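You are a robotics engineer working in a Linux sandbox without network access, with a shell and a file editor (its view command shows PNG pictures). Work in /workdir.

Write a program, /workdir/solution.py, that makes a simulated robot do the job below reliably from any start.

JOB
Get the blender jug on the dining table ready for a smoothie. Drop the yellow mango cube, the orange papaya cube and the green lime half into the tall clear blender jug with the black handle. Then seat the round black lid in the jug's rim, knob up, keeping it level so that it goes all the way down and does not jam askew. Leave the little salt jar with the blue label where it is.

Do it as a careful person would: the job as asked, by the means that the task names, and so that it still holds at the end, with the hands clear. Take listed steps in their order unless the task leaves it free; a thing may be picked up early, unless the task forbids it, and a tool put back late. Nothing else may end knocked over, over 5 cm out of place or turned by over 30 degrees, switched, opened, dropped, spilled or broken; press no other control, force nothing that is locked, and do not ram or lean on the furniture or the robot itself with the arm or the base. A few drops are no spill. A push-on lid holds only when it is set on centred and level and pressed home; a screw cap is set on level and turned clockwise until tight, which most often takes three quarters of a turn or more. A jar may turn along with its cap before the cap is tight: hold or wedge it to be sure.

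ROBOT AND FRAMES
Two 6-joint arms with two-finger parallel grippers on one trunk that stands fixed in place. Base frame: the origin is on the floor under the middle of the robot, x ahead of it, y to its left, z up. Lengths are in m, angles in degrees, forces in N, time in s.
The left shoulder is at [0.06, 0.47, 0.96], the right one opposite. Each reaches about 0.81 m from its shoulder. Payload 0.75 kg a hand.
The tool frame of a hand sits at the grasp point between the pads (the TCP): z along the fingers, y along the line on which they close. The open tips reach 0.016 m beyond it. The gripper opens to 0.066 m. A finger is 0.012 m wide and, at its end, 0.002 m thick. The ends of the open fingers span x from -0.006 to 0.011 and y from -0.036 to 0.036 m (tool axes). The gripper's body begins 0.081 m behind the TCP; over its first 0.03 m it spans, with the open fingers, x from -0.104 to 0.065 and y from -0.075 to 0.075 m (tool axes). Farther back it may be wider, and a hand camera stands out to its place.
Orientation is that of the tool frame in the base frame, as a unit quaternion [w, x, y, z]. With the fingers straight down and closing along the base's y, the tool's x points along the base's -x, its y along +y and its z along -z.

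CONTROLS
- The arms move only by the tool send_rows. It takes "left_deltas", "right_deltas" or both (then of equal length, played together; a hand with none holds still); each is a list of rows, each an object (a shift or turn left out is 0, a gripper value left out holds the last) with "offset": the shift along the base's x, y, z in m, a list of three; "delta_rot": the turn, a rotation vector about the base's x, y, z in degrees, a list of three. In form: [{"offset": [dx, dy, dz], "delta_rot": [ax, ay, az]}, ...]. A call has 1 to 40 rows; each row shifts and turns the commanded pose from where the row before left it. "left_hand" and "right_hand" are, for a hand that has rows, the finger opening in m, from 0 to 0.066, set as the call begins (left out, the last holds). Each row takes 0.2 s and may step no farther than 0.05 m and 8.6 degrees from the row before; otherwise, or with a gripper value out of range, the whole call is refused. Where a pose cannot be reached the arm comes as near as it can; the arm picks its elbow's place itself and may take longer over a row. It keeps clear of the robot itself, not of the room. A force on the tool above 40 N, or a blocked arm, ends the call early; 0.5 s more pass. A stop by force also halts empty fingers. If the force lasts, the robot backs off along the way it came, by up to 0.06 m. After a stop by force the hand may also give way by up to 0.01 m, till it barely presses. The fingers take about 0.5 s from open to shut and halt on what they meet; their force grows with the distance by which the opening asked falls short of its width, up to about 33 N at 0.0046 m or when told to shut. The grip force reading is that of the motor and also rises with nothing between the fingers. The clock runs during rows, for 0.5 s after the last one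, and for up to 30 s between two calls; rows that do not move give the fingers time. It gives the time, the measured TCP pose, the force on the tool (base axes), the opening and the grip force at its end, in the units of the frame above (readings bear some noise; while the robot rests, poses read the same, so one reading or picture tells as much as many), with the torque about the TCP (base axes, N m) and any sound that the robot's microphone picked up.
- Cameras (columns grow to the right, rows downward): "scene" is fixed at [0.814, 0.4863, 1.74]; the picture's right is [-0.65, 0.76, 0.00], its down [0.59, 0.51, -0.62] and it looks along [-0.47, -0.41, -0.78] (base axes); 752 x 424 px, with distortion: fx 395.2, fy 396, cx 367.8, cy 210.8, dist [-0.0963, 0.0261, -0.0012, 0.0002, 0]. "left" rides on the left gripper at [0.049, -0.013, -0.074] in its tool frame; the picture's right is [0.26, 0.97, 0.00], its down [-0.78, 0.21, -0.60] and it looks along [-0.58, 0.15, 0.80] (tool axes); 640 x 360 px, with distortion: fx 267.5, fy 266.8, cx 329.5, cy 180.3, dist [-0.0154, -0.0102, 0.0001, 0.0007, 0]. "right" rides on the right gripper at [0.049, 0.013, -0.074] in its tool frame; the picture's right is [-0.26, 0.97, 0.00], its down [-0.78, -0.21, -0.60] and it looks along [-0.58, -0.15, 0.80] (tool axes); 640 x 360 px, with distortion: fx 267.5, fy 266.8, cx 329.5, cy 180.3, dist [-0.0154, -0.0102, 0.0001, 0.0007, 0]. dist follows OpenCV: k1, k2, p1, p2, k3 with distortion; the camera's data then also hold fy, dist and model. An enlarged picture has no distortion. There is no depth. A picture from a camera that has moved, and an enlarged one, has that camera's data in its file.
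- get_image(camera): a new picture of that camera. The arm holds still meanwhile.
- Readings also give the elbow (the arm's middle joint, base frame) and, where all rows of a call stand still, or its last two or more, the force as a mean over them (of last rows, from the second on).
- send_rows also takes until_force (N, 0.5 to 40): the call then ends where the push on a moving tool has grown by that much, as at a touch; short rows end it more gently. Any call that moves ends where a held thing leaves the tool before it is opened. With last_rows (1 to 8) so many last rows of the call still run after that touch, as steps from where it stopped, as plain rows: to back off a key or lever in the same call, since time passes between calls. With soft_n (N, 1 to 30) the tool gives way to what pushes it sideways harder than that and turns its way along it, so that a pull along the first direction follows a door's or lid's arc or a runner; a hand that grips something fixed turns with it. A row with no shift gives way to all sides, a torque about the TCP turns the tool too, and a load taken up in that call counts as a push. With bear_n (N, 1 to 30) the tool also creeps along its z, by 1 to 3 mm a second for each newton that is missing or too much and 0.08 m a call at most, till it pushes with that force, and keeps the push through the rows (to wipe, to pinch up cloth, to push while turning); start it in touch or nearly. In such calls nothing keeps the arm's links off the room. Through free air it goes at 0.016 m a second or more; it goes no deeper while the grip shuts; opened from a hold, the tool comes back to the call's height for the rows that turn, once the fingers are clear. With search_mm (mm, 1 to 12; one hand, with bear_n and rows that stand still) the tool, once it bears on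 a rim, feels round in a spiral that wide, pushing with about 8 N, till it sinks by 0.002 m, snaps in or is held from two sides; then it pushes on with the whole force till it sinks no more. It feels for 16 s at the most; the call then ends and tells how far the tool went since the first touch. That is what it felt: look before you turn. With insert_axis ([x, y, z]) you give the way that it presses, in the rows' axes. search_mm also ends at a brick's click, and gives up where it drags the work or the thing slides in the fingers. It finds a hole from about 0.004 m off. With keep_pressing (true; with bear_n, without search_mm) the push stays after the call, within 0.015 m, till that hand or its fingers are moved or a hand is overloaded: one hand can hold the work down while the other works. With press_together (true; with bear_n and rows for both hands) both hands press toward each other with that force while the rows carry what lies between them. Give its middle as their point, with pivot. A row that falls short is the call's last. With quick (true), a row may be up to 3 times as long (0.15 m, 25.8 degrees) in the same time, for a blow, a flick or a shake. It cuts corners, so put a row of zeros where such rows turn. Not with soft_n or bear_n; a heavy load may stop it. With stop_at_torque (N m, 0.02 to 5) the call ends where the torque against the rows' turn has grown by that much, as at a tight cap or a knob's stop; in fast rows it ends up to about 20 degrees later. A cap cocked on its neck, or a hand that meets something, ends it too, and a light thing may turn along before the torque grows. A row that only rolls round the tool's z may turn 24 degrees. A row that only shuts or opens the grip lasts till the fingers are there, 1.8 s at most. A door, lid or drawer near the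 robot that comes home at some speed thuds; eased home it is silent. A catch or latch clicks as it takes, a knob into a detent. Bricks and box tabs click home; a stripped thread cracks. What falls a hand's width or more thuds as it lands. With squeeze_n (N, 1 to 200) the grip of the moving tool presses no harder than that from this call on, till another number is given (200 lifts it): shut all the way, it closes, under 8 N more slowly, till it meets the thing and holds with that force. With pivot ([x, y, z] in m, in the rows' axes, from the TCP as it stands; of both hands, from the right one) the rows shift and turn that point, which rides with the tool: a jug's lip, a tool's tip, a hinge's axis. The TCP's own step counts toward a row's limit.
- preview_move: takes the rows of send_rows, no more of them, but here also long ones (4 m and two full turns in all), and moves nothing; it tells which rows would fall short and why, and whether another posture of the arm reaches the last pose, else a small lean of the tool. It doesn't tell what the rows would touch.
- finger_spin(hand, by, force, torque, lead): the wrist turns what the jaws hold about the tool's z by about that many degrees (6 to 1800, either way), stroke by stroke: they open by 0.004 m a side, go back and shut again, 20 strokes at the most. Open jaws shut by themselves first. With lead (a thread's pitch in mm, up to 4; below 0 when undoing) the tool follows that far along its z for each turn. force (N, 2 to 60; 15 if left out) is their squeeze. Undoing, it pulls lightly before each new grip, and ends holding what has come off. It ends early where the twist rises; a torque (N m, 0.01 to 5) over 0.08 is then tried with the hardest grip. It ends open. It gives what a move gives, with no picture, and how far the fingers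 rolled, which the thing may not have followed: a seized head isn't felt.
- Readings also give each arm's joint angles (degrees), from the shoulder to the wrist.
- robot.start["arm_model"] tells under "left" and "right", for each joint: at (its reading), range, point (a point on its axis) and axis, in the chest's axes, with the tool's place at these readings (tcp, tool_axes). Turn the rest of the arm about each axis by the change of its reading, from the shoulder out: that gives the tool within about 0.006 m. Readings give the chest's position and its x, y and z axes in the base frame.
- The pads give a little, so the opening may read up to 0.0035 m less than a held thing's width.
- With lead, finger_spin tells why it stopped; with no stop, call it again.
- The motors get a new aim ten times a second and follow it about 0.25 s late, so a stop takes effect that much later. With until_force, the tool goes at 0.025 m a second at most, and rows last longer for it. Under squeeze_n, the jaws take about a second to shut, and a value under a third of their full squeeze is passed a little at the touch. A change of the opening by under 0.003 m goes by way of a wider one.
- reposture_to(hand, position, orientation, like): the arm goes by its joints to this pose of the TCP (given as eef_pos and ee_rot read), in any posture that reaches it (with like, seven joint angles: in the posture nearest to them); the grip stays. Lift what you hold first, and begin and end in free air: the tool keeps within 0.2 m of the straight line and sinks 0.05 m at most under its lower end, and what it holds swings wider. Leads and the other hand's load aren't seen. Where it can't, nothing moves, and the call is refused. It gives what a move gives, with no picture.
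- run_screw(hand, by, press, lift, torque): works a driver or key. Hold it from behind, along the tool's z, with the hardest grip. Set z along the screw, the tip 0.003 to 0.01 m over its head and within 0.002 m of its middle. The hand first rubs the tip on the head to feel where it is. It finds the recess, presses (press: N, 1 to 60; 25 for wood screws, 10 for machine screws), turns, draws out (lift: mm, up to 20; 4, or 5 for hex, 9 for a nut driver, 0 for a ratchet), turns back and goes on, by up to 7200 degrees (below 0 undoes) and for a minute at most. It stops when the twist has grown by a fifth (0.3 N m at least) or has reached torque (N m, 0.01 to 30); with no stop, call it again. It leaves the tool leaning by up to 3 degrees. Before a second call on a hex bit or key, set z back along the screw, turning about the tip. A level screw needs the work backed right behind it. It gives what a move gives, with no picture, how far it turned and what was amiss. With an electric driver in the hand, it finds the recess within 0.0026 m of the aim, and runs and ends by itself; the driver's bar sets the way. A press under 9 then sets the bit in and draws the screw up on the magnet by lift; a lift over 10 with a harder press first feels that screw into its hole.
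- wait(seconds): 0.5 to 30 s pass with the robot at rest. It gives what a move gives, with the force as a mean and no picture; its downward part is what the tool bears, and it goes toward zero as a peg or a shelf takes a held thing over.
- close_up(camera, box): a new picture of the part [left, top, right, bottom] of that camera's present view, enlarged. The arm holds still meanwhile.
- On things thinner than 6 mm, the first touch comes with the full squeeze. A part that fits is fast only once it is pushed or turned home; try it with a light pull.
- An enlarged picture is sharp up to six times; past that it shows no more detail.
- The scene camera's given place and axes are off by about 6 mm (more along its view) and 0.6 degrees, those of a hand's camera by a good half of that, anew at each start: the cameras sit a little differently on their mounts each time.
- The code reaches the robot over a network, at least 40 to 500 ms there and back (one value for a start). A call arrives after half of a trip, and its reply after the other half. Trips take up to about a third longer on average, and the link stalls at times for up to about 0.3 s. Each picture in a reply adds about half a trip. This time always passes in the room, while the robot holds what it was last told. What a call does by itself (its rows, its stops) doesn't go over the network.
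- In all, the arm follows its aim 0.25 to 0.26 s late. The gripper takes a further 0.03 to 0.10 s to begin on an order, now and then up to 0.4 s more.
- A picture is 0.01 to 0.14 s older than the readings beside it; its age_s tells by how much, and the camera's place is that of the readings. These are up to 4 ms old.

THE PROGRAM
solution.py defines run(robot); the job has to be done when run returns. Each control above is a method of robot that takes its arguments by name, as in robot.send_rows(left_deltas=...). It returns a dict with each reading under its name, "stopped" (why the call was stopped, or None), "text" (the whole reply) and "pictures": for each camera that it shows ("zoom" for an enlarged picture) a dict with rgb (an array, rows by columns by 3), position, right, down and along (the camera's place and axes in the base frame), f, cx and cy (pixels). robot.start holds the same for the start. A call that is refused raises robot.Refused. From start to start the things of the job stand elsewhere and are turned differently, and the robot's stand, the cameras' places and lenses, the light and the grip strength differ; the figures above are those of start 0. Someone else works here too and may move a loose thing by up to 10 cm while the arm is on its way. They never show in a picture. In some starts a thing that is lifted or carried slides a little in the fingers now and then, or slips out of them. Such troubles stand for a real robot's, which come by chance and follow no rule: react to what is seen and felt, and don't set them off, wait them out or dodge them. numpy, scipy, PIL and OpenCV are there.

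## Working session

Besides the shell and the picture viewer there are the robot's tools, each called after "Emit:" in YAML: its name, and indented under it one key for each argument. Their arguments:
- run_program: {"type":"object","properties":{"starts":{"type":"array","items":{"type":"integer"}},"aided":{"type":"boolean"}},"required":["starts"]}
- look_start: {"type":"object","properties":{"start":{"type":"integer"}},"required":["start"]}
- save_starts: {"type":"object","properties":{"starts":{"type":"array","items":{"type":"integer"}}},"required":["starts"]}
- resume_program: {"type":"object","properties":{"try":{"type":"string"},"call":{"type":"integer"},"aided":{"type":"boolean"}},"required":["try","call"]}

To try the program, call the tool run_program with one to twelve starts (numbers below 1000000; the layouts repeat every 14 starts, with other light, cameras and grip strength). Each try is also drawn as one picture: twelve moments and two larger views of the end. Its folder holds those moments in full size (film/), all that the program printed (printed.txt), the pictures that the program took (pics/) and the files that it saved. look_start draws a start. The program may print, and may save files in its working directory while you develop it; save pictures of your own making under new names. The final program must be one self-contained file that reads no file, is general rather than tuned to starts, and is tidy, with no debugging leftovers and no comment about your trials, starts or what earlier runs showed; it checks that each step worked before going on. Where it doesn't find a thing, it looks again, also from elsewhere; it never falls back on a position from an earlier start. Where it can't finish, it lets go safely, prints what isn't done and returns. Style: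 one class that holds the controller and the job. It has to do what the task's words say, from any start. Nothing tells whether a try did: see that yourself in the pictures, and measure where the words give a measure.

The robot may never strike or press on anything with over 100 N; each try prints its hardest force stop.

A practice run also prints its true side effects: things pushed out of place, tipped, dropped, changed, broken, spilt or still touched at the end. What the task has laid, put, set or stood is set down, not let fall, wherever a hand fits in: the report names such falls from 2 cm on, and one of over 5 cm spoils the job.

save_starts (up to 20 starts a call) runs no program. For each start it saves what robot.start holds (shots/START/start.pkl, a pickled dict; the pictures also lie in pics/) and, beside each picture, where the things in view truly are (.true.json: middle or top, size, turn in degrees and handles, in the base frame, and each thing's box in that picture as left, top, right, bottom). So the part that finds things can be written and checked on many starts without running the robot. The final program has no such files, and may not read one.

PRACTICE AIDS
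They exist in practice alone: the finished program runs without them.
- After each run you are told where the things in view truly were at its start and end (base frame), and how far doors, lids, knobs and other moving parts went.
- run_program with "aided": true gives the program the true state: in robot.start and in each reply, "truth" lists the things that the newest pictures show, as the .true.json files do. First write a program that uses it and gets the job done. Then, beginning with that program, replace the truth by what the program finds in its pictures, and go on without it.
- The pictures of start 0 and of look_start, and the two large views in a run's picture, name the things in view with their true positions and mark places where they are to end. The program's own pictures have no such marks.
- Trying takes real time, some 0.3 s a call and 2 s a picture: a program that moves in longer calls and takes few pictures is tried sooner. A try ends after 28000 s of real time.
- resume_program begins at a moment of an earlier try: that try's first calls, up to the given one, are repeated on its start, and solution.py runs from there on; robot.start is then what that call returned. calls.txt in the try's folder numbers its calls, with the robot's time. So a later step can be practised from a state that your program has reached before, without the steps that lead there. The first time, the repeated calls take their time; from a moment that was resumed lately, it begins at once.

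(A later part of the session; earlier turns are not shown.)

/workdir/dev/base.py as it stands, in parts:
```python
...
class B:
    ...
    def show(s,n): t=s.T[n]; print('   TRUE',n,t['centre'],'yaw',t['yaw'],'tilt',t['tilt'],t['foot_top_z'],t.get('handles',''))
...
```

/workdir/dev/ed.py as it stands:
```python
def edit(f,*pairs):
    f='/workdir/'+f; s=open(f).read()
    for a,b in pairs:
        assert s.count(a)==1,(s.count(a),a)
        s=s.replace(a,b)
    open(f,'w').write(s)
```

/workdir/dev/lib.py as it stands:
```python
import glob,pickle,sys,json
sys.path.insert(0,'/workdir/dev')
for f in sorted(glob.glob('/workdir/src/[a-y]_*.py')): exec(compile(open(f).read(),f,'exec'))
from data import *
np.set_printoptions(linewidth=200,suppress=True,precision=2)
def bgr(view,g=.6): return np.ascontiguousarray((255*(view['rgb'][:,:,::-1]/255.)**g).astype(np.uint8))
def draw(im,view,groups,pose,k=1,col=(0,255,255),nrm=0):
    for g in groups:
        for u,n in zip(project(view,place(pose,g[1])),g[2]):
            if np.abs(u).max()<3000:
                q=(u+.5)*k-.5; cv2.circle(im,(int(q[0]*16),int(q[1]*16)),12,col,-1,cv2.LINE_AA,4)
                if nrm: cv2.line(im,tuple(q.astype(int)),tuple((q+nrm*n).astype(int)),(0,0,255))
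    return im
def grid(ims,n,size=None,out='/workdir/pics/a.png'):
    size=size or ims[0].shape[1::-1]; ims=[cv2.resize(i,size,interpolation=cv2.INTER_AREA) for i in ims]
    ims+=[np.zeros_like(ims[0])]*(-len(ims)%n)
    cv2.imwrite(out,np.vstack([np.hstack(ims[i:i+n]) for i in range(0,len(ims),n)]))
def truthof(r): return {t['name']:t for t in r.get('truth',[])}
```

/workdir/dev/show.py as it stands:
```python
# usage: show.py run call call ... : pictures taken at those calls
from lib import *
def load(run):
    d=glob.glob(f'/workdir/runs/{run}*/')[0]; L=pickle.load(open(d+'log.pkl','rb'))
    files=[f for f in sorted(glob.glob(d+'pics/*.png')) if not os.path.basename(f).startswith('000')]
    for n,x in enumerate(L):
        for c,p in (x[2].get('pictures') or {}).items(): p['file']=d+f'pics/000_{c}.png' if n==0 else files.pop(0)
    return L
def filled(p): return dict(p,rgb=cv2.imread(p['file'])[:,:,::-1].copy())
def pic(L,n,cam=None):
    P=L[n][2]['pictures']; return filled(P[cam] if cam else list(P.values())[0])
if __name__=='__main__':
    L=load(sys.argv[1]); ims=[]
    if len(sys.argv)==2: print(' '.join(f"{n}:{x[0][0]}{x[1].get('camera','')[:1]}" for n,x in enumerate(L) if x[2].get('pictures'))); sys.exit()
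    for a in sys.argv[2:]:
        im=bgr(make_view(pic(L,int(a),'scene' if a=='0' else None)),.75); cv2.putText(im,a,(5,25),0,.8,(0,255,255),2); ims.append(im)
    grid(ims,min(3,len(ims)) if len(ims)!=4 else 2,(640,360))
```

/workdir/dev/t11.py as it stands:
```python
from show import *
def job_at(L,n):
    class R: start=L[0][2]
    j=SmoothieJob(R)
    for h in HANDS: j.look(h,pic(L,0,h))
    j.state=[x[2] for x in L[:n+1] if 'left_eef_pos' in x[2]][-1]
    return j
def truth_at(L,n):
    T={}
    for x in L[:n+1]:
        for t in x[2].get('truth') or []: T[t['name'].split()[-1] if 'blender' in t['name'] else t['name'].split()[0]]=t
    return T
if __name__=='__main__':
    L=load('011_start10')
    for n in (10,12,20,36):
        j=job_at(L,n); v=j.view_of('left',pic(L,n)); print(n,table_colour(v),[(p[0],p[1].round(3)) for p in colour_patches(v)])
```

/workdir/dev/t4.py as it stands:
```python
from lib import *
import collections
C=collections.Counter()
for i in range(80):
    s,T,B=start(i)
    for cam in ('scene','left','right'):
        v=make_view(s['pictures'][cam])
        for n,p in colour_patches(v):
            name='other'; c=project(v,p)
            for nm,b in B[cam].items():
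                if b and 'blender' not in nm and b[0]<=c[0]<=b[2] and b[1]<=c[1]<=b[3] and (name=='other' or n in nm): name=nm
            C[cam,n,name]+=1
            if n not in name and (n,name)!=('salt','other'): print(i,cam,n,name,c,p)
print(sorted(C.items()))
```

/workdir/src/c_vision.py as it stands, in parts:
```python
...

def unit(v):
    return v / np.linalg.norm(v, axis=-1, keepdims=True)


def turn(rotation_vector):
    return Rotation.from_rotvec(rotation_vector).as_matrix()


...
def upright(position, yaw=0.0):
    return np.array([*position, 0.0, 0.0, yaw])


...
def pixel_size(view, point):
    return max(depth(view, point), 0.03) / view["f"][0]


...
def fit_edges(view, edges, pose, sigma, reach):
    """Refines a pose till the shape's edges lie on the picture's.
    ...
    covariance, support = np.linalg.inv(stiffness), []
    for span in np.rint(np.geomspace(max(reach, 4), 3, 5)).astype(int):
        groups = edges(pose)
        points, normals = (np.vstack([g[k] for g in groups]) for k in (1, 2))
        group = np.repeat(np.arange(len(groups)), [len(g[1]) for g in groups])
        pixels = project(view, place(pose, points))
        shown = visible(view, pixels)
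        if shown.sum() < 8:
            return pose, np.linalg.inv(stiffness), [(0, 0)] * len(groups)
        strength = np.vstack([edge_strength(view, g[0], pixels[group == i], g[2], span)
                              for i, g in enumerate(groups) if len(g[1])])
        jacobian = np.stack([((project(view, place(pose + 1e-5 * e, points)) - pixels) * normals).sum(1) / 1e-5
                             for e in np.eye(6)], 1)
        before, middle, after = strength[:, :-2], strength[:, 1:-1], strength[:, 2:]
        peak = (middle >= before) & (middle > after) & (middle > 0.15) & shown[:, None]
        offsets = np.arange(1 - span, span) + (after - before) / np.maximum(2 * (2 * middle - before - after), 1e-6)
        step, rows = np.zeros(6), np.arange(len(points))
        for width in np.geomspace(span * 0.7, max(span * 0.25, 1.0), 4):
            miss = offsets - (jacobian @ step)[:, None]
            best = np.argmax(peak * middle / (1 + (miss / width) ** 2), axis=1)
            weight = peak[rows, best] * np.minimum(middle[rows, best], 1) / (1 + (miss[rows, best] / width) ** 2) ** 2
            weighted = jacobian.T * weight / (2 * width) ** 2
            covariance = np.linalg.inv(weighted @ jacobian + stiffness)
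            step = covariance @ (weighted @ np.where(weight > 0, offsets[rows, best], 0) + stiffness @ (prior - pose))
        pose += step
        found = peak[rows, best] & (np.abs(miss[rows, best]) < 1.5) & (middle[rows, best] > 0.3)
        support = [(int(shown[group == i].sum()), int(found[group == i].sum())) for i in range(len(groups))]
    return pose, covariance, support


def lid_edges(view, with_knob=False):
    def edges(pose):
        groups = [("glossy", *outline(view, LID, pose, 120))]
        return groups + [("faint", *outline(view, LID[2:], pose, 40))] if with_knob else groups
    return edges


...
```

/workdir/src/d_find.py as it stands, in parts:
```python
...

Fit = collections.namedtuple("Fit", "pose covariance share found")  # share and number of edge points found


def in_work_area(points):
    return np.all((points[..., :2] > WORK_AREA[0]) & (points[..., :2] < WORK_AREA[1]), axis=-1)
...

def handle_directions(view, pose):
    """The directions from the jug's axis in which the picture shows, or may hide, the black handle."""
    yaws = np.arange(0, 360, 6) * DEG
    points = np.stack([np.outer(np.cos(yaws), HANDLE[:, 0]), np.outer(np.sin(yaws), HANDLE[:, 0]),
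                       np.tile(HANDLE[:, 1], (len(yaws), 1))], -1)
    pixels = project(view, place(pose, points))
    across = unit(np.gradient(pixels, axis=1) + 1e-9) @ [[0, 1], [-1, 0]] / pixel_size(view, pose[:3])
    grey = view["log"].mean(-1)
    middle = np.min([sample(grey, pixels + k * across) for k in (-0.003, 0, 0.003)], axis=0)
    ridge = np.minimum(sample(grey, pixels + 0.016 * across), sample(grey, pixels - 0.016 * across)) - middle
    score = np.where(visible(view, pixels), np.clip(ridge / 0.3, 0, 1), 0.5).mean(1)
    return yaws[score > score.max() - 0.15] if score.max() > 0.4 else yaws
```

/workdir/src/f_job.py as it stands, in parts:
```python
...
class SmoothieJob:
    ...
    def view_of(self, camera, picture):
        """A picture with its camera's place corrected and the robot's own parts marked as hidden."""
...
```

View /workdir/pics/a.png

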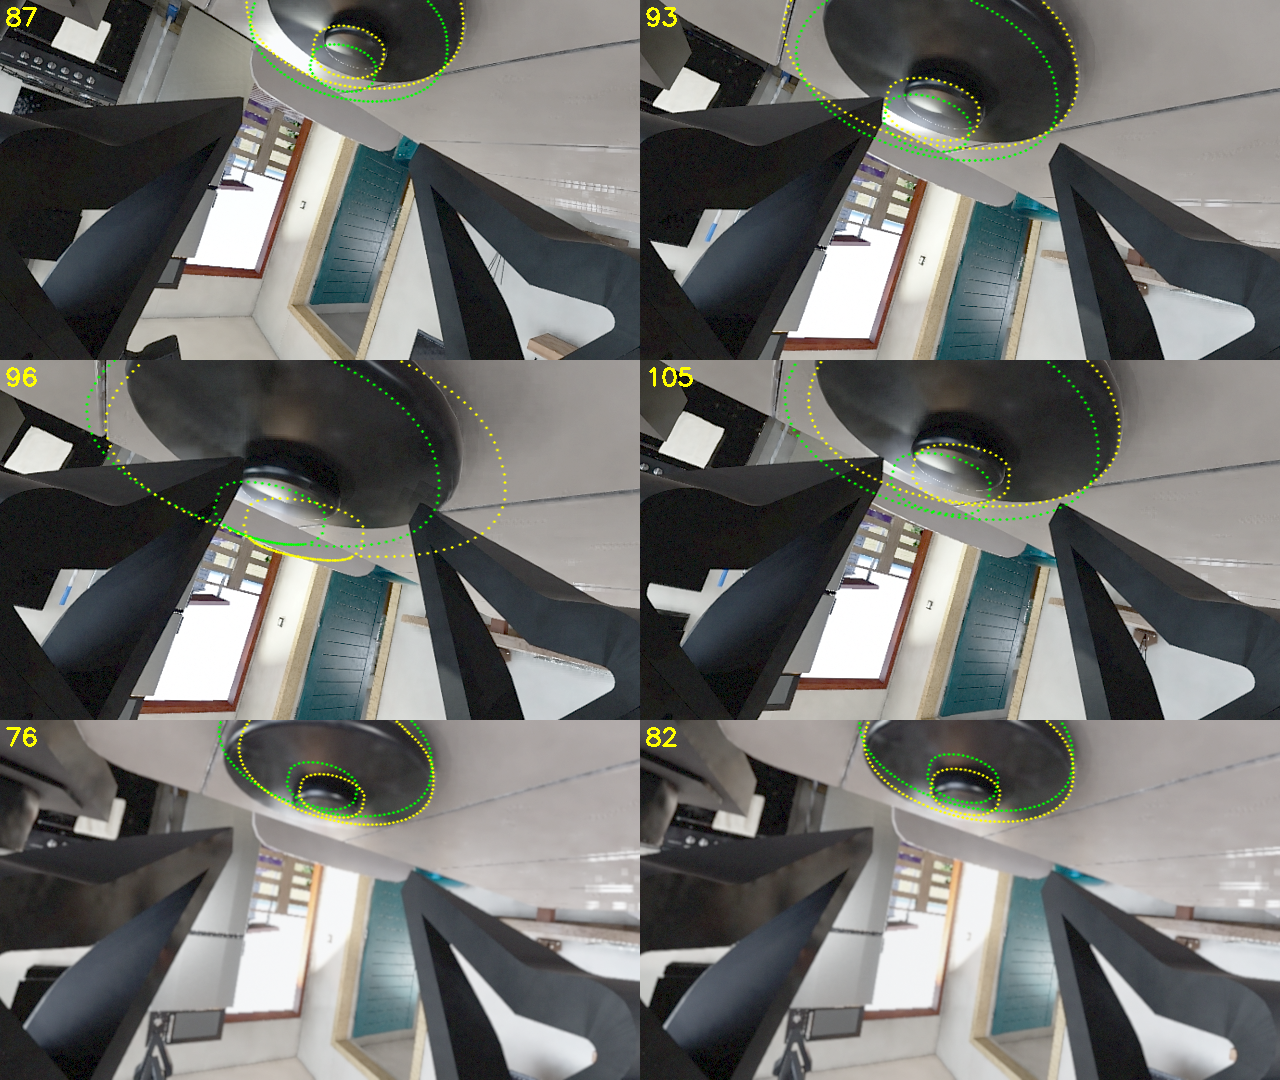

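```bash
cd /workdir/dev && cat > t13.py <<'E'
from t11 import *
import re,time
def lid_looks(pat='01[1-9]_start*'):
    for d in sorted(glob.glob('/workdir/runs/'+pat)):
        if not os.path.exists(d+'/log.pkl'): continue
        rows=[(int(m[1]),m[2]) for m in re.finditer(r'\[ *(\d+) t *[\d.]+\] look_closely (\w) lid',open(d+'/printed.txt').read())]
        L=load(os.path.basename(d)+'/'[:0]) if 0 else None
        import show
        L=show.load(os.path.basename(d))
        for n,h in rows:
            h={'l':'left','r':'right'}[h]; j=job_at(L,n); yield os.path.basename(d),n,j.view_of(h,pic(L,n)),truth_at(L,n)['lid']
if __name__=='__main__':
  rng=np.random.default_rng(0)
  for run,n,v,T in lid_looks():
    p=upright([*T['centre'][:2],.82]); e=lid_edges(v,True); t0=time.time()
    sig=(0.02,0.02,0.012,.06,.06,1e-3)
    fits=[]
    for d in itertools.product((-1,0,1),repeat=3):
        g=p.copy(); g[:3]+=v['axes']@np.array(d)*.015
        pose,cov,sup=fit_edges(v,e,g,sig,.012/pixel_size(v,g[:3])); s,f=np.sum(sup,0); fits.append((f*f/(s+5),f/(s+5),f,pose,cov))
    fits.sort(key=lambda x:-x[0]); b=fits[0]
    good=[x for x in fits if np.linalg.norm(x[3][:3]-b[3][:3])<.006]; bad=[x for x in fits if np.linalg.norm(x[3][:3]-b[3][:3])>.012]
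    print(run,n,np.round((b[3][:3]-p[:3])*1e3),np.round(b[3][3:5]/DEG,1),'%.2f'%b[1],b[2],'n good',len(good),'best bad',bad and ('%.2f'%bad[0][1],int(bad[0][2])),'sd',np.round(1e3*np.sqrt(np.diag(b[4])[:3]),1),'%.1fs'%(time.time()-t0))
E
sed -i "s#glob.glob(f'/workdir/runs/{run}\*/')\[0\]#(glob.glob(f'/workdir/runs/{run}/') or glob.glob(f'/workdir/runs/{run}*/'))[0]#" show.py && python3 t13.py
```

```text
011_start1 74 [2. 0. 3.] [ 1.6 -0.4] 0.90 98 n good 5 best bad ('0.62', 72) sd [1.1 0.5 0.6] 0.4s
011_start1 76 [ 2. -3.  3.] [ 1.3 -1.1] 0.80 83 n good 2 best bad ('0.67', 87) sd [0.5 0.2 0.3] 0.4s
011_start1 78 [ 2. -4.  3.] [ 1.3 -1.2] 0.61 72 n good 1 best bad ('0.56', 70) sd [0.3 0.2 0.1] 0.4s
011_start12 81 [ 7. -8.  4.] [4.8 1.5] 0.90 104 n good 4 best bad ('0.62', 83) sd [0.7 0.5 0.5] 0.4s
011_start12 83 [12. -9.  4.] [4.1 2.2] 0.82 99 n good 4 best bad ('0.70', 81) sd [0.5 0.4 0.2] 0.4s
011_start12 85 [12. -9.  5.] [4.2 2. ] 0.82 94 n good 4 best bad ('0.68', 79) sd [0.5 0.4 0.2] 0.4s
011_start12 87 [15. -6.  3.] [2.2 1.8] 0.54 71 n good 2 best bad ('0.48', 59) sd [0.5 0.3 0.2] 0.4s
011_start13 87 [  5.   8. -21.] [ 4.7 -2.6] 0.89 95 n good 1 best bad ('0.58', 63) sd [1.  1.1 0.9] 0.4s
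011_start13 90 [  8.  11. -23.] [ 4.2 -2.4] 0.81 93 n good 1 best bad ('0.56', 65) sd [1.2 1.4 1.2] 0.4s
011_start13 93 [  6.  10. -17.] [ 5.  -2.7] 0.89 104 n good 2 best bad ('0.52', 55) sd [0.4 0.5 0.4] 0.4s
011_start13 96 [ 13.   2. -18.] [ 0.7 -0.8] 0.56 61 n good 2 best bad ('0.48', 44) sd [0.6 0.6 0.5] 0.4s
011_start13 100 [  8.  16. -20.] [ 4.9 -2.9] 0.89 102 n good 3 best bad ('0.60', 69) sd [0.7 0.9 0.9] 0.4s
011_start13 103 [  3.  16. -16.] [ 2.2 -2.9] 0.65 70 n good 2 best bad ('0.57', 66) sd [0.4 0.8 0.5] 0.4s
011_start13 105 [  4.  15. -15.] [ 2.3 -3.3] 0.66 69 n good 2 best bad ('0.54', 62) sd [0.4 0.6 0.4] 0.4s
011_start13 107 [ 10.   7. -16.] [ 4.3 -2.4] 0.81 87 n good 1 best bad ('0.48', 47) sd [0.6 0.4 0.4] 0.4s
011_start13 109 [  3.  19. -15.] [ 1.6 -1.4] 0.57 58 n good 1 best bad ('0.49', 67) sd [0.5 0.9 0.3] 0.4s
011_start13 111 [  4.  10. -14.] [ 1.5 -3.7] 0.62 68 n good 1 best bad ('0.47', 66) sd [0.4 0.6 0.2] 0.4s
011_start5 76 [ 7. -1. 20.] [-0.1 -0.2] 0.48 82 n good 2 best bad ('0.53', 69) sd [1.  1.5 0.7] 0.4s
011_start5 82 [ 1.  1. 10.] [-2.7 -0. ] 0.55 65 n good 1 best bad ('0.41', 69) sd [0.8 1.1 0.6] 0.4s
011_start5 88 [ 5. -1.  8.] [-2.8  1.5] 0.73 126 n good 2 best bad ('0.56', 112) sd [0.9 1.  0.6] 0.4s
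011_start5 93 [1. 4. 1.] [1.8 1.3] 0.91 102 n good 13 best bad ('0.34', 37) sd [0.7 0.4 0.8] 0.4s
011_start5 95 [1. 1. 2.] [1.8 1.4] 0.87 89 n good 6 best bad ('0.64', 61) sd [0.4 0.2 0.3] 0.4s
011_start5 99 [1. 0. 2.] [1.9 0.8] 0.87 77 n good 4 best bad ('0.58', 56) sd [0.2 0.2 0.2] 0.4s
011_start5 111 [-11. -10.  -1.] [-3.1  1.1] 0.88 94 n good 11 best bad ('0.38', 41) sd [0.6 0.4 0.7] 0.4s
011_start5 113 [-7. -5. -1.] [-3.1  1.6] 0.86 88 n good 5 best bad ('0.58', 62) sd [0.3 0.2 0.3] 0.4s
011_start5 116 [-7. -5. -1.] [-3.2  1.6] 0.86 89 n good 6 best bad ('0.56', 60) sd [0.3 0.2 0.3] 0.4s
011_start5 119 [-4. -4.  1.] [-2.6  3.1] 0.72 67 n good 3 best bad ('0.60', 56) sd [0.3 0.2 0.2] 0.4s
011_start9 68 [3. 1. 1.] [-0.8 -0.3] 0.92 109 n good 10 best bad ('0.56', 64) sd [0.7 0.3 0.7] 0.4s
011_start9 70 [-1.  3.  1.] [-0.5 -1.4] 0.88 91 n good 5 best bad ('0.59', 67) sd [0.4 0.2 0.3] 0.4s
011_start9 72 [-1.  3.  1.] [-0.5 -1.5] 0.88 92 n good 5 best bad ('0.59', 68) sd [0.4 0.2 0.3] 0.4s
011_start9 74 [-2.  5.  1.] [-0.4 -1.4] 0.84 77 n good 2 best bad ('0.53', 62) sd [0.3 0.1 0.2] 0.4s
```

```bash
cd /workdir/dev && cat > t14.py <<'E'
from t13 import *
def search(view, edges, guesses, sigma, reach, rounds, mode):
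    def fit_from(guess):
        pose, covariance, support = fit_edges(view, edges, guess, sigma, reach / pixel_size(view, guess[:3]))
        shown, found = np.sum(support, axis=0)
        return Fit(pose, covariance, found / (shown + 5), found)
    key=lambda f:f.share**2*f.found
    best=max(map(fit_from,guesses),key=key); rng=np.random.default_rng(1); k=0
    for k in range(rounds):
        if best.share>=.8: break
        base=best.pose if k%2 else guesses[0]
        if mode==0: g=base+rng.normal(size=6)*np.array(sigma)*(.35 if k%2 else .7)
        else:
            d=rng.normal(size=3)*(1.5 if k%2 else 3)*DEG
            g=base.copy(); g[:3]=view['origin']+turn(d)@(base[:3]-view['origin'])+rng.normal(size=3)*np.array([.01,.01,.003])*(.5 if k%2 else 1); g[3:5]+=d[:2]
        f=fit_from(g)
        if key(f)>key(best): best=f
    return best,k
rng=np.random.default_rng(0)
for run,n,v,T in lid_looks():
    e=lid_edges(v,True); out=[]
    for mode in (0,1):
      for rep in range(2):
        p=upright([*T['centre'][:2],.82]); g=p.copy(); g[:2]+=rng.normal(size=2)*.01
        b,k=search(v,e,[g],(0.02,0.02,0.012,.06,.06,1e-3),.012,150,mode)
        out.append('%s %.2f/%d k%d'%(np.round((b.pose[:3]-p[:3])*1e3).astype(int),b.share,b.found,k))
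    print(run[4:],n,' | '.join(out))
E
python3 t14.py
```

```text
start1 74 [3 1 3] 0.86/94 k0 | [3 1 3] 0.87/95 k0 | [1 0 3] 0.91/99 k0 | [5 1 3] 0.84/93 k2
start1 76 [ 2 -3  3] 0.81/84 k1 | [ 3 -3  3] 0.81/84 k10 | [ 2 -3  3] 0.81/84 k14 | [ 1 -3  3] 0.81/84 k3
start1 78 [ 4 -4  3] 0.65/79 k149 | [ 4 -4  3] 0.65/79 k149 | [ 4 -4  3] 0.65/79 k149 | [ 4 -4  3] 0.64/78 k149
start12 81 [ 7 -8  4] 0.90/104 k3 | [ 7 -8  5] 0.87/101 k0 | [ 7 -8  4] 0.90/104 k2 | [ 4 -9  5] 0.83/96 k2
start12 83 [ 10 -11   4] 0.82/87 k6 | [12 -9  4] 0.83/100 k6 | [  8 -11   4] 0.84/87 k17 | [ 12 -11   4] 0.83/97 k20
start12 85 [-5 26  2] 0.65/91 k149 | [  8 -11   5] 0.81/83 k7 | [  9 -11   5] 0.86/89 k3 | [ 11 -11   5] 0.83/86 k26
start12 87 [  9 -11   4] 0.79/99 k149 | [  9 -11   4] 0.78/98 k149 | [  9 -11   4] 0.80/100 k78 | [  9 -11   4] 0.79/100 k149
start13 87 [  5   9 -20] 0.92/99 k14 | [  5   9 -20] 0.90/96 k14 | [  5   9 -21] 0.85/91 k20 | [  5   8 -20] 0.86/93 k14
start13 90 [  6  14 -21] 0.90/102 k14 | [  6  14 -21] 0.87/98 k27 | [  6  14 -21] 0.90/102 k20 | [  5  14 -21] 0.89/101 k10
start13 93 [  6  10 -17] 0.86/101 k92 | [ 52 -26 -35] 0.60/118 k149 | [-7 16 -2] 0.65/70 k149 | [  6  10 -17] 0.87/102 k10
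start13 96 [  6   8 -16] 0.80/83 k149 | [  6   8 -16] 0.81/79 k114 | [  6   8 -18] 0.67/82 k149 | [  6   8 -16] 0.81/80 k120
start13 100 [  8  16 -21] 0.89/102 k11 | [  8  16 -20] 0.89/102 k14 | [  9  16 -20] 0.91/104 k6 | [  7  17 -20] 0.92/104 k10
start13 103 [  5   8 -17] 0.87/97 k20 | [  4   9 -17] 0.83/93 k58 | [  5   8 -17] 0.88/98 k102 | [  4   9 -17] 0.82/92 k21
start13 105 [  5   9 -16] 0.86/93 k58 | [  5   9 -16] 0.88/95 k92 | [ 4  6 -6] 0.58/72 k149 | [  6   9 -16] 0.87/97 k16
start13 107 [  7   8 -15] 0.90/94 k48 | [  7   8 -15] 0.90/95 k54 | [  7   8 -15] 0.90/95 k84 | [  6   9 -15] 0.88/92 k10
start13 109 [  4   5 -15] 0.84/109 k50 | [  4   5 -15] 0.85/109 k128 | [13  7 -9] 0.59/93 k149 | [-14   5   1] 0.64/59 k149
start13 111 [  4   5 -14] 0.85/111 k72 | [  5   4 -14] 0.83/109 k42 | [  5   3 -14] 0.81/108 k100 | [  5   3 -14] 0.80/110 k66
start5 76 [-1  3  9] 0.58/131 k149 | [ 5 -3  9] 0.67/86 k149 | [ 5 -3  9] 0.67/86 k149 | [ 5 -3  9] 0.67/86 k149
start5 82 [ 5 -3  9] 0.69/84 k149 | [ 5 -3  9] 0.69/84 k149 | [ 5 -3  9] 0.69/84 k149 | [ 5 -3  9] 0.69/84 k149
start5 88 [ 6 -1  8] 0.74/128 k149 | [ 6 -1  8] 0.74/128 k149 | [ 6 -1  8] 0.74/128 k149 | [ 6 -1  8] 0.73/127 k149
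start5 93 [0 4 2] 0.90/100 k0 | [0 4 2] 0.90/100 k0 | [1 4 1] 0.90/102 k0 | [2 4 1] 0.83/94 k4
start5 95 [1 1 2] 0.84/86 k2 | [1 2 2] 0.87/89 k0 | [2 2 1] 0.85/87 k0 | [1 1 2] 0.85/87 k0
start5 99 [1 0 2] 0.88/78 k6 | [1 0 2] 0.85/76 k14 | [0 0 2] 0.81/72 k0 | [1 0 2] 0.87/77 k0
start5 111 [-11 -10  -1] 0.88/94 k3 | [-11 -10  -1] 0.87/93 k7 | [ -7 -12  -2] 0.80/88 k0 | [-11 -10  -1] 0.88/94 k0
start5 113 [-5 -6  0] 0.81/85 k8 | [-7 -5 -1] 0.88/90 k7 | [-7 -5 -1] 0.86/88 k0 | [-6 -5  0] 0.83/86 k0
start5 116 [-5 -6  0] 0.83/87 k0 | [-7 -5 -1] 0.84/87 k2 | [-7 -5 -1] 0.88/90 k1 | [-7 -5 -1] 0.84/87 k1
start5 119 [-5 -3  0] 0.85/77 k22 | [-6 -3  0] 0.86/78 k7 | [-6 -3  0] 0.85/77 k0 | [-3 -4  1] 0.82/76 k2
start9 68 [3 1 0] 0.91/105 k0 | [2 0 0] 0.86/99 k8 | [3 1 0] 0.91/105 k6 | [3 1 0] 0.91/105 k0
start9 70 [1 4 1] 0.80/84 k4 | [0 4 1] 0.88/91 k0 | [-1  3  1] 0.89/92 k2 | [0 3 1] 0.89/93 k6
start9 72 [-1  3  1] 0.90/95 k7 | [1 4 1] 0.85/91 k1 | [-3  3  1] 0.81/83 k4 | [-1  3  1] 0.85/89 k8
start9 74 [-2  5  1] 0.83/76 k23 | [-2  5  1] 0.86/80 k13 | [-2  5  1] 0.83/76 k14 | [-3  5  1] 0.84/77 k99
```

```bash
cd /workdir/dev && cat ed.py && grep -n "fit_edges\|best_fit\|Fit(" ../src/*.py t5.py t4.py && cat t5.py
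```

```text
def edit(f,*pairs):
    f='/workdir/'+f; s=open(f).read()
    for a,b in pairs:
        assert s.count(a)==1,(s.count(a),a)
        s=s.replace(a,b)
    open(f,'w').write(s)
../src/c_vision.py:134:def fit_edges(view, edges, pose, sigma, reach):
../src/d_find.py:104:def best_fit(view, edges, guesses, sigma, reach):
../src/d_find.py:107:        pose, covariance, support = fit_edges(view, edges, guess, sigma, reach / pixel_size(view, guess[:3]))
../src/d_find.py:109:        return Fit(pose, covariance, found / (shown + 5), found)
../src/d_find.py:113:        return Fit(None, None, 0.0, 0)
../src/f_job.py:25:        self.mount = {hand: Fit(np.zeros(6), None, 0.6, 0) for hand in HANDS}  # errors of the hand cameras' places
../src/f_job.py:271:        fit = best_fit(view, edges, [np.zeros(6)], (0.004, 0.004, 0.004, 0.003, 0.003, 0.006), 0.008)
../src/f_job.py:307:            fit = best_fit(view, edges, [self.things[name]], sigma, 0.012)
../src/f_job.py:310:        fit = best_fit(view, edges, [upright(spot) for spot in dark_places(view, parts, WORK_AREA, 8)], sigma, 0.015)
../src/f_job.py:360:        fit = best_fit(view, jug_edges(view), [self.things["jug"]], (0.02, 0.02, 0.012, 0.012, 0.012, 1e-3), 0.01)
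../src/f_job.py:409:            fit = best_fit(view, edges, [last], sigma, 1.5 * spread)
../src/f_job.py:412:                fit = best_fit(view, edges, [last] + [upright(spot) for spot in spots], sigma, 0.012)
../src/f_job.py:424:        fits = [best_fit(view, fruit_edges(view, name, shape), [upright(guess, yaw) for yaw in yaws], sigma, 0.006)
../src/f_job.py:567:                    fit = best_fit(view, jug_edges(view), [pose], ANYWHERE, 0.008)
../src/f_job.py:580:        lid = best_fit(view, lid_edges(view), [guess], (0.02, 0.02, 0.02, 0.15, 0.15, 1e-3), reach)
../src/f_job.py:584:        again = best_fit(view, jug_edges(view), [jug], (0.01, 0.01, 0.0005, 0.002, 0.002, 1e-3), 0.006)
t5.py:7:        f=best_fit(v,ed,[upright(c) for c in C],[.02,.02,.004,.01,.01,1e-3],.015)
t5.py:8:        b=best_fit(v,ed,[upright(c) for c in C if np.linalg.norm(c[:2]-tr)>.08],[.02,.02,.004,.01,.01,1e-3],.015)
from lib import *
R=[]
for i in range(80):
    s,T,B=start(i); v=make_view(s['pictures']['scene']); row=f'{i:2d} '; flag=False; r=[]
    for n,parts,ed,tr in (('jug',[FOOT],jug_edges(v),jugaxis(T['blender jug'])),('lid',LID,lid_edges(v),np.array(T['blender lid']['centre'][:2]))):
        C=dark_places(v,parts,WORK_AREA,8)
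        f=best_fit(v,ed,[upright(c) for c in C],[.02,.02,.004,.01,.01,1e-3],.015)
        b=best_fit(v,ed,[upright(c) for c in C if np.linalg.norm(c[:2]-tr)>.08],[.02,.02,.004,.01,.01,1e-3],.015)
        d=np.linalg.norm(f.pose[:2]-tr)
        row+=f"| {n} {d*1e3:2.0f}mm {f.share:.2f} bad {b.share:.2f}"; r+=[f.share,b.share]
        flag|=f.share<.7 or b.share>.58 or d>.025
    R.append(r)
    if flag: print(row)
print(np.percentile(R,[0,5,50,95,100],axis=0).T)
```

```bash
cd /workdir/dev && python3 - <<'E'
from ed import edit
edit('src/c_vision.py',
('''def fit_edges(view, edges, pose, sigma, reach):
    """Refines a pose till the shape's edges lie on the picture's.

    edges(pose) lists (kind, points, normals); sigma is the prior spread of each number of the pose and
    reach the farthest that an edge is sought, in pixels. Gives the pose, its covariance and, for each
    group of edges, how many of its points are in view and how many of those found their edge.
    """
    prior, pose = np.array(pose, float), np.array(pose, float)
    stiffness = np.diag(1 / np.square(sigma))
    covariance, support = np.linalg.inv(stiffness), []
    for span in np.rint(np.geomspace(max(reach, 4), 3, 5)).astype(int):
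''','''def fit_edges(view, edges, pose, prior, sigma, reach):
    """Refines a pose till the shape's edges lie on the picture's.

    edges(pose) lists (kind, points, normals); prior is the pose expected, sigma the spread of each of
    its numbers and reach the farthest that an edge is sought.
    """
    stiffness = np.diag(1 / np.square(sigma))
    for span in np.rint(np.geomspace(max(reach / pixel_size(view, pose[:3]), 4), 3, 5)).astype(int):
'''),
('''            return pose, np.linalg.inv(stiffness), [(0, 0)] * len(groups)
''','''            return Fit(pose)
'''),
('''        pose += step
        found = peak[rows, best] & (np.abs(miss[rows, best]) < 1.5) & (middle[rows, best] > 0.3)
        support = [(int(shown[group == i].sum()), int(found[group == i].sum())) for i in range(len(groups))]
    return pose, covariance, support
''','''        pose = pose + step
    found = peak[rows, best] & (np.abs(miss[rows, best]) < 1.5) & (middle[rows, best] > 0.3)
    share = found.sum() / (shown.sum() + 5)
    return Fit(pose, covariance, share, found.sum(), share ** 2 * np.minimum(middle[rows, best], 1.5)[found].sum())


def best_fit(view, edges, guesses, sigma, reach, retries=12):
    """The best fit from several first poses; while it is poorly supported, also from poses around it."""
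    fits = [(fit_edges(view, edges, guess, guess, sigma, reach), guess) for guess in guesses]
    if not fits:
        return Fit(None)
    best, prior = max(fits, key=lambda pair: pair[0].score)
    for k, scatter in enumerate(np.random.default_rng(0).normal(size=(retries, 6)) * sigma):
        if best.share >= 0.8:
            break
        start = prior + 0.7 * scatter if k % 2 else best.pose + 0.35 * scatter
        best = max(best, fit_edges(view, edges, start, prior, sigma, reach), key=lambda fit: fit.score)
    return best
'''),
('''def unit(v):''','''# A pose fitted to a picture, with the share and the number of its edge points that were found there.
Fit = collections.namedtuple("Fit", "pose covariance share found score", defaults=(None, 0.0, 0, 0.0))


def unit(v):'''))
s=open('/workdir/src/d_find.py').read()
a=s.index('def best_fit'); b=s.index('def handle_directions'); s=s[:a]+s[b:]
s=s.replace('''Fit = collections.namedtuple("Fit", "pose covariance share found")  # share and number of edge points found


''','')
open('/workdir/src/d_find.py','w').write(s)
edit('src/f_job.py',('Fit(np.zeros(6), None, 0.6, 0)','Fit(np.zeros(6), share=0.6)'))
E
cat > t14.py <<'E'
from t13 import *
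rng=np.random.default_rng(0)
for run,n,v,T in lid_looks():
    e=lid_edges(v,True); out=[]
    for rep in range(4):
        p=upright([*T['centre'][:2],.82]); g=p.copy(); g[:2]+=rng.normal(size=2)*.01; t0=time.time()
        b=best_fit(v,e,[g],(0.02,0.02,0.012,.06,.06,1e-3),.012,150)
        out.append('%s %.2f/%d/%d'%(np.round((b.pose[:3]-p[:3])*1e3).astype(int),b.share,b.found,b.score))
    print(run[4:],n,' | '.join(out))
E
python3 t14.py > /tmp/t14.txt & python3 t5.py; wait; cat /tmp/t14.txt
```

```text
19 | jug 15mm 0.72 bad 0.43| lid 12mm 0.64 bad 0.30
33 | jug  2mm 0.77 bad 0.50| lid  1mm 0.67 bad 0.31
48 | jug 22mm 0.91 bad 0.37| lid 26mm 0.90 bad 0.35
53 | jug  7mm 0.79 bad 0.38| lid  7mm 0.70 bad 0.46
55 | jug  3mm 0.85 bad 0.48| lid  4mm 0.90 bad 0.58
77 | jug  4mm 0.84 bad 0.47| lid  8mm 0.66 bad 0.38
[[0.72 0.79 0.88 0.93 0.95]
 [0.32 0.37 0.45 0.53 0.56]
 [0.64 0.73 0.85 0.96 0.96]
 [0.24 0.29 0.38 0.5  0.58]]
start1 74 [3 1 3] 0.86/94/76 | [3 1 3] 0.87/95/77 | [1 0 3] 0.91/99/86 | [3 1 3] 0.88/96/79
start1 76 [ 2 -3  3] 0.81/84/52 | [ 2 -3  3] 0.81/84/52 | [ 2 -3  3] 0.80/84/52 | [ 2 -3  3] 0.81/84/52
start1 78 [ 5 -3  3] 0.61/78/26 | [ 5 -3  3] 0.61/78/26 | [ 5 -3  3] 0.61/78/26 | [ 5 -3  3] 0.61/78/26
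start12 81 [ 7 -8  4] 0.89/103/90 | [ 7 -8  5] 0.87/101/83 | [ 7 -8  4] 0.91/105/94 | [ 7 -8  4] 0.91/105/94
start12 83 [ 10 -11   4] 0.84/89/65 | [12 -9  4] 0.81/96/67 | [  8 -11   4] 0.84/87/63 | [12 -9  4] 0.82/98/71
start12 85 [  9 -11   5] 0.86/89/64 | [ 10 -11   5] 0.84/87/61 | [  9 -11   5] 0.83/86/58 | [12 -9  5] 0.80/92/62
start12 87 [ 11 -10   4] 0.73/97/49 | [  9 -11   4] 0.77/95/51 | [  9 -11   4] 0.77/96/53 | [-20  13  -1] 0.62/47/15
start13 87 [  5   9 -21] 0.87/93/89 | [  5   9 -21] 0.86/92/86 | [  5   9 -21] 0.86/92/86 | [  5   9 -21] 0.90/96/97
start13 90 [  6  14 -21] 0.88/99/96 | [  6  14 -21] 0.92/104/109 | [  6  14 -21] 0.91/103/106 | [  6  14 -21] 0.89/101/101
start13 93 [  6  10 -17] 0.88/104/96 | [  6  10 -17] 0.88/104/96 | [  6  10 -17] 0.88/104/96 | [  6  10 -17] 0.89/104/98
start13 96 [  8   3 -13] 0.56/75/25 | [  7   7 -16] 0.74/75/38 | [  8   5 -12] 0.57/76/24 | [  8   3 -13] 0.59/78/27
start13 100 [  8  16 -20] 0.89/102/105 | [  8  16 -20] 0.89/102/105 | [  8  16 -20] 0.88/100/99 | [  8  16 -20] 0.89/101/102
start13 103 [  5   8 -17] 0.88/99/82 | [  5   8 -17] 0.88/99/82 | [  5   8 -17] 0.88/99/82 | [  5   8 -17] 0.88/99/82
start13 105 [  6   8 -16] 0.88/96/83 | [  6   9 -16] 0.89/97/85 | [  6   9 -16] 0.86/94/78 | [  5   9 -16] 0.83/90/68
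start13 107 [  7   9 -15] 0.87/90/78 | [  7   8 -15] 0.93/98/94 | [  7   8 -15] 0.93/98/94 | [  7   9 -15] 0.87/90/78
start13 109 [  4   5 -15] 0.80/103/62 | [-21 -19   0] 0.63/52/24 | [ -8 -12   2] 0.50/61/18 | [-16   6   1] 0.60/53/21
start13 111 [ -7 -18   2] 0.50/67/19 | [-32  -2   2] 0.68/38/22 | [-1 15 10] 0.53/63/18 | [-7  4 -2] 0.54/62/19
start5 76 [ 5 -3  9] 0.67/86/36 | [ 5 -3  9] 0.66/84/33 | [ 5 -3  9] 0.67/86/36 | [ 5 -3  9] 0.66/85/35
start5 82 [ 5 -3  9] 0.68/83/37 | [ 5 -3  9] 0.68/83/37 | [ 5 -3  9] 0.68/83/37 | [ 5 -3  9] 0.68/83/37
start5 88 [ 6 -1  8] 0.73/127/65 | [ 6 -1  8] 0.73/126/64 | [ 6 -1  8] 0.73/127/66 | [ 6 -1  8] 0.73/126/64
start5 93 [0 4 2] 0.90/100/109 | [0 4 2] 0.90/100/109 | [1 4 1] 0.90/102/111 | [0 4 1] 0.86/96/94
start5 95 [2 2 1] 0.82/84/72 | [1 2 2] 0.87/89/86 | [2 2 1] 0.85/87/80 | [1 1 2] 0.85/87/81
start5 99 [2 1 2] 0.80/73/55 | [2 1 2] 0.81/74/58 | [0 0 2] 0.81/72/55 | [1 0 2] 0.87/77/68
start5 111 [ -7 -12  -1] 0.82/90/77 | [ -7 -12  -1] 0.82/90/77 | [ -7 -12  -2] 0.80/88/72 | [-11 -10  -1] 0.88/94/85
start5 113 [-6 -5  0] 0.83/85/67 | [-6 -5  0] 0.82/84/65 | [-7 -5 -1] 0.86/88/73 | [-6 -5  0] 0.83/86/69
start5 116 [-5 -6  0] 0.83/87/70 | [-6 -6  0] 0.84/87/71 | [-5 -6  0] 0.82/86/67 | [-5 -6  0] 0.83/87/70
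start5 119 [-6 -3  0] 0.87/79/61 | [-5 -3  0] 0.84/77/55 | [-6 -3  0] 0.85/77/56 | [-6 -3  0] 0.86/78/58
start9 68 [3 1 0] 0.91/105/108 | [4 1 1] 0.81/96/82 | [3 1 0] 0.88/102/101 | [3 1 0] 0.91/105/109
start9 70 [0 4 1] 0.88/92/83 | [0 4 1] 0.88/91/82 | [0 4 1] 0.88/91/82 | [0 4 1] 0.88/91/82
start9 72 [1 4 1] 0.82/88/69 | [0 3 1] 0.89/95/86 | [-1  3  1] 0.87/91/78 | [-2  3  1] 0.88/92/81
start9 74 [-3  5  1] 0.83/76/52 | [-2  5  1] 0.82/75/50 | [-2  5  1] 0.82/75/51 | [-2  5  1] 0.82/75/51
```

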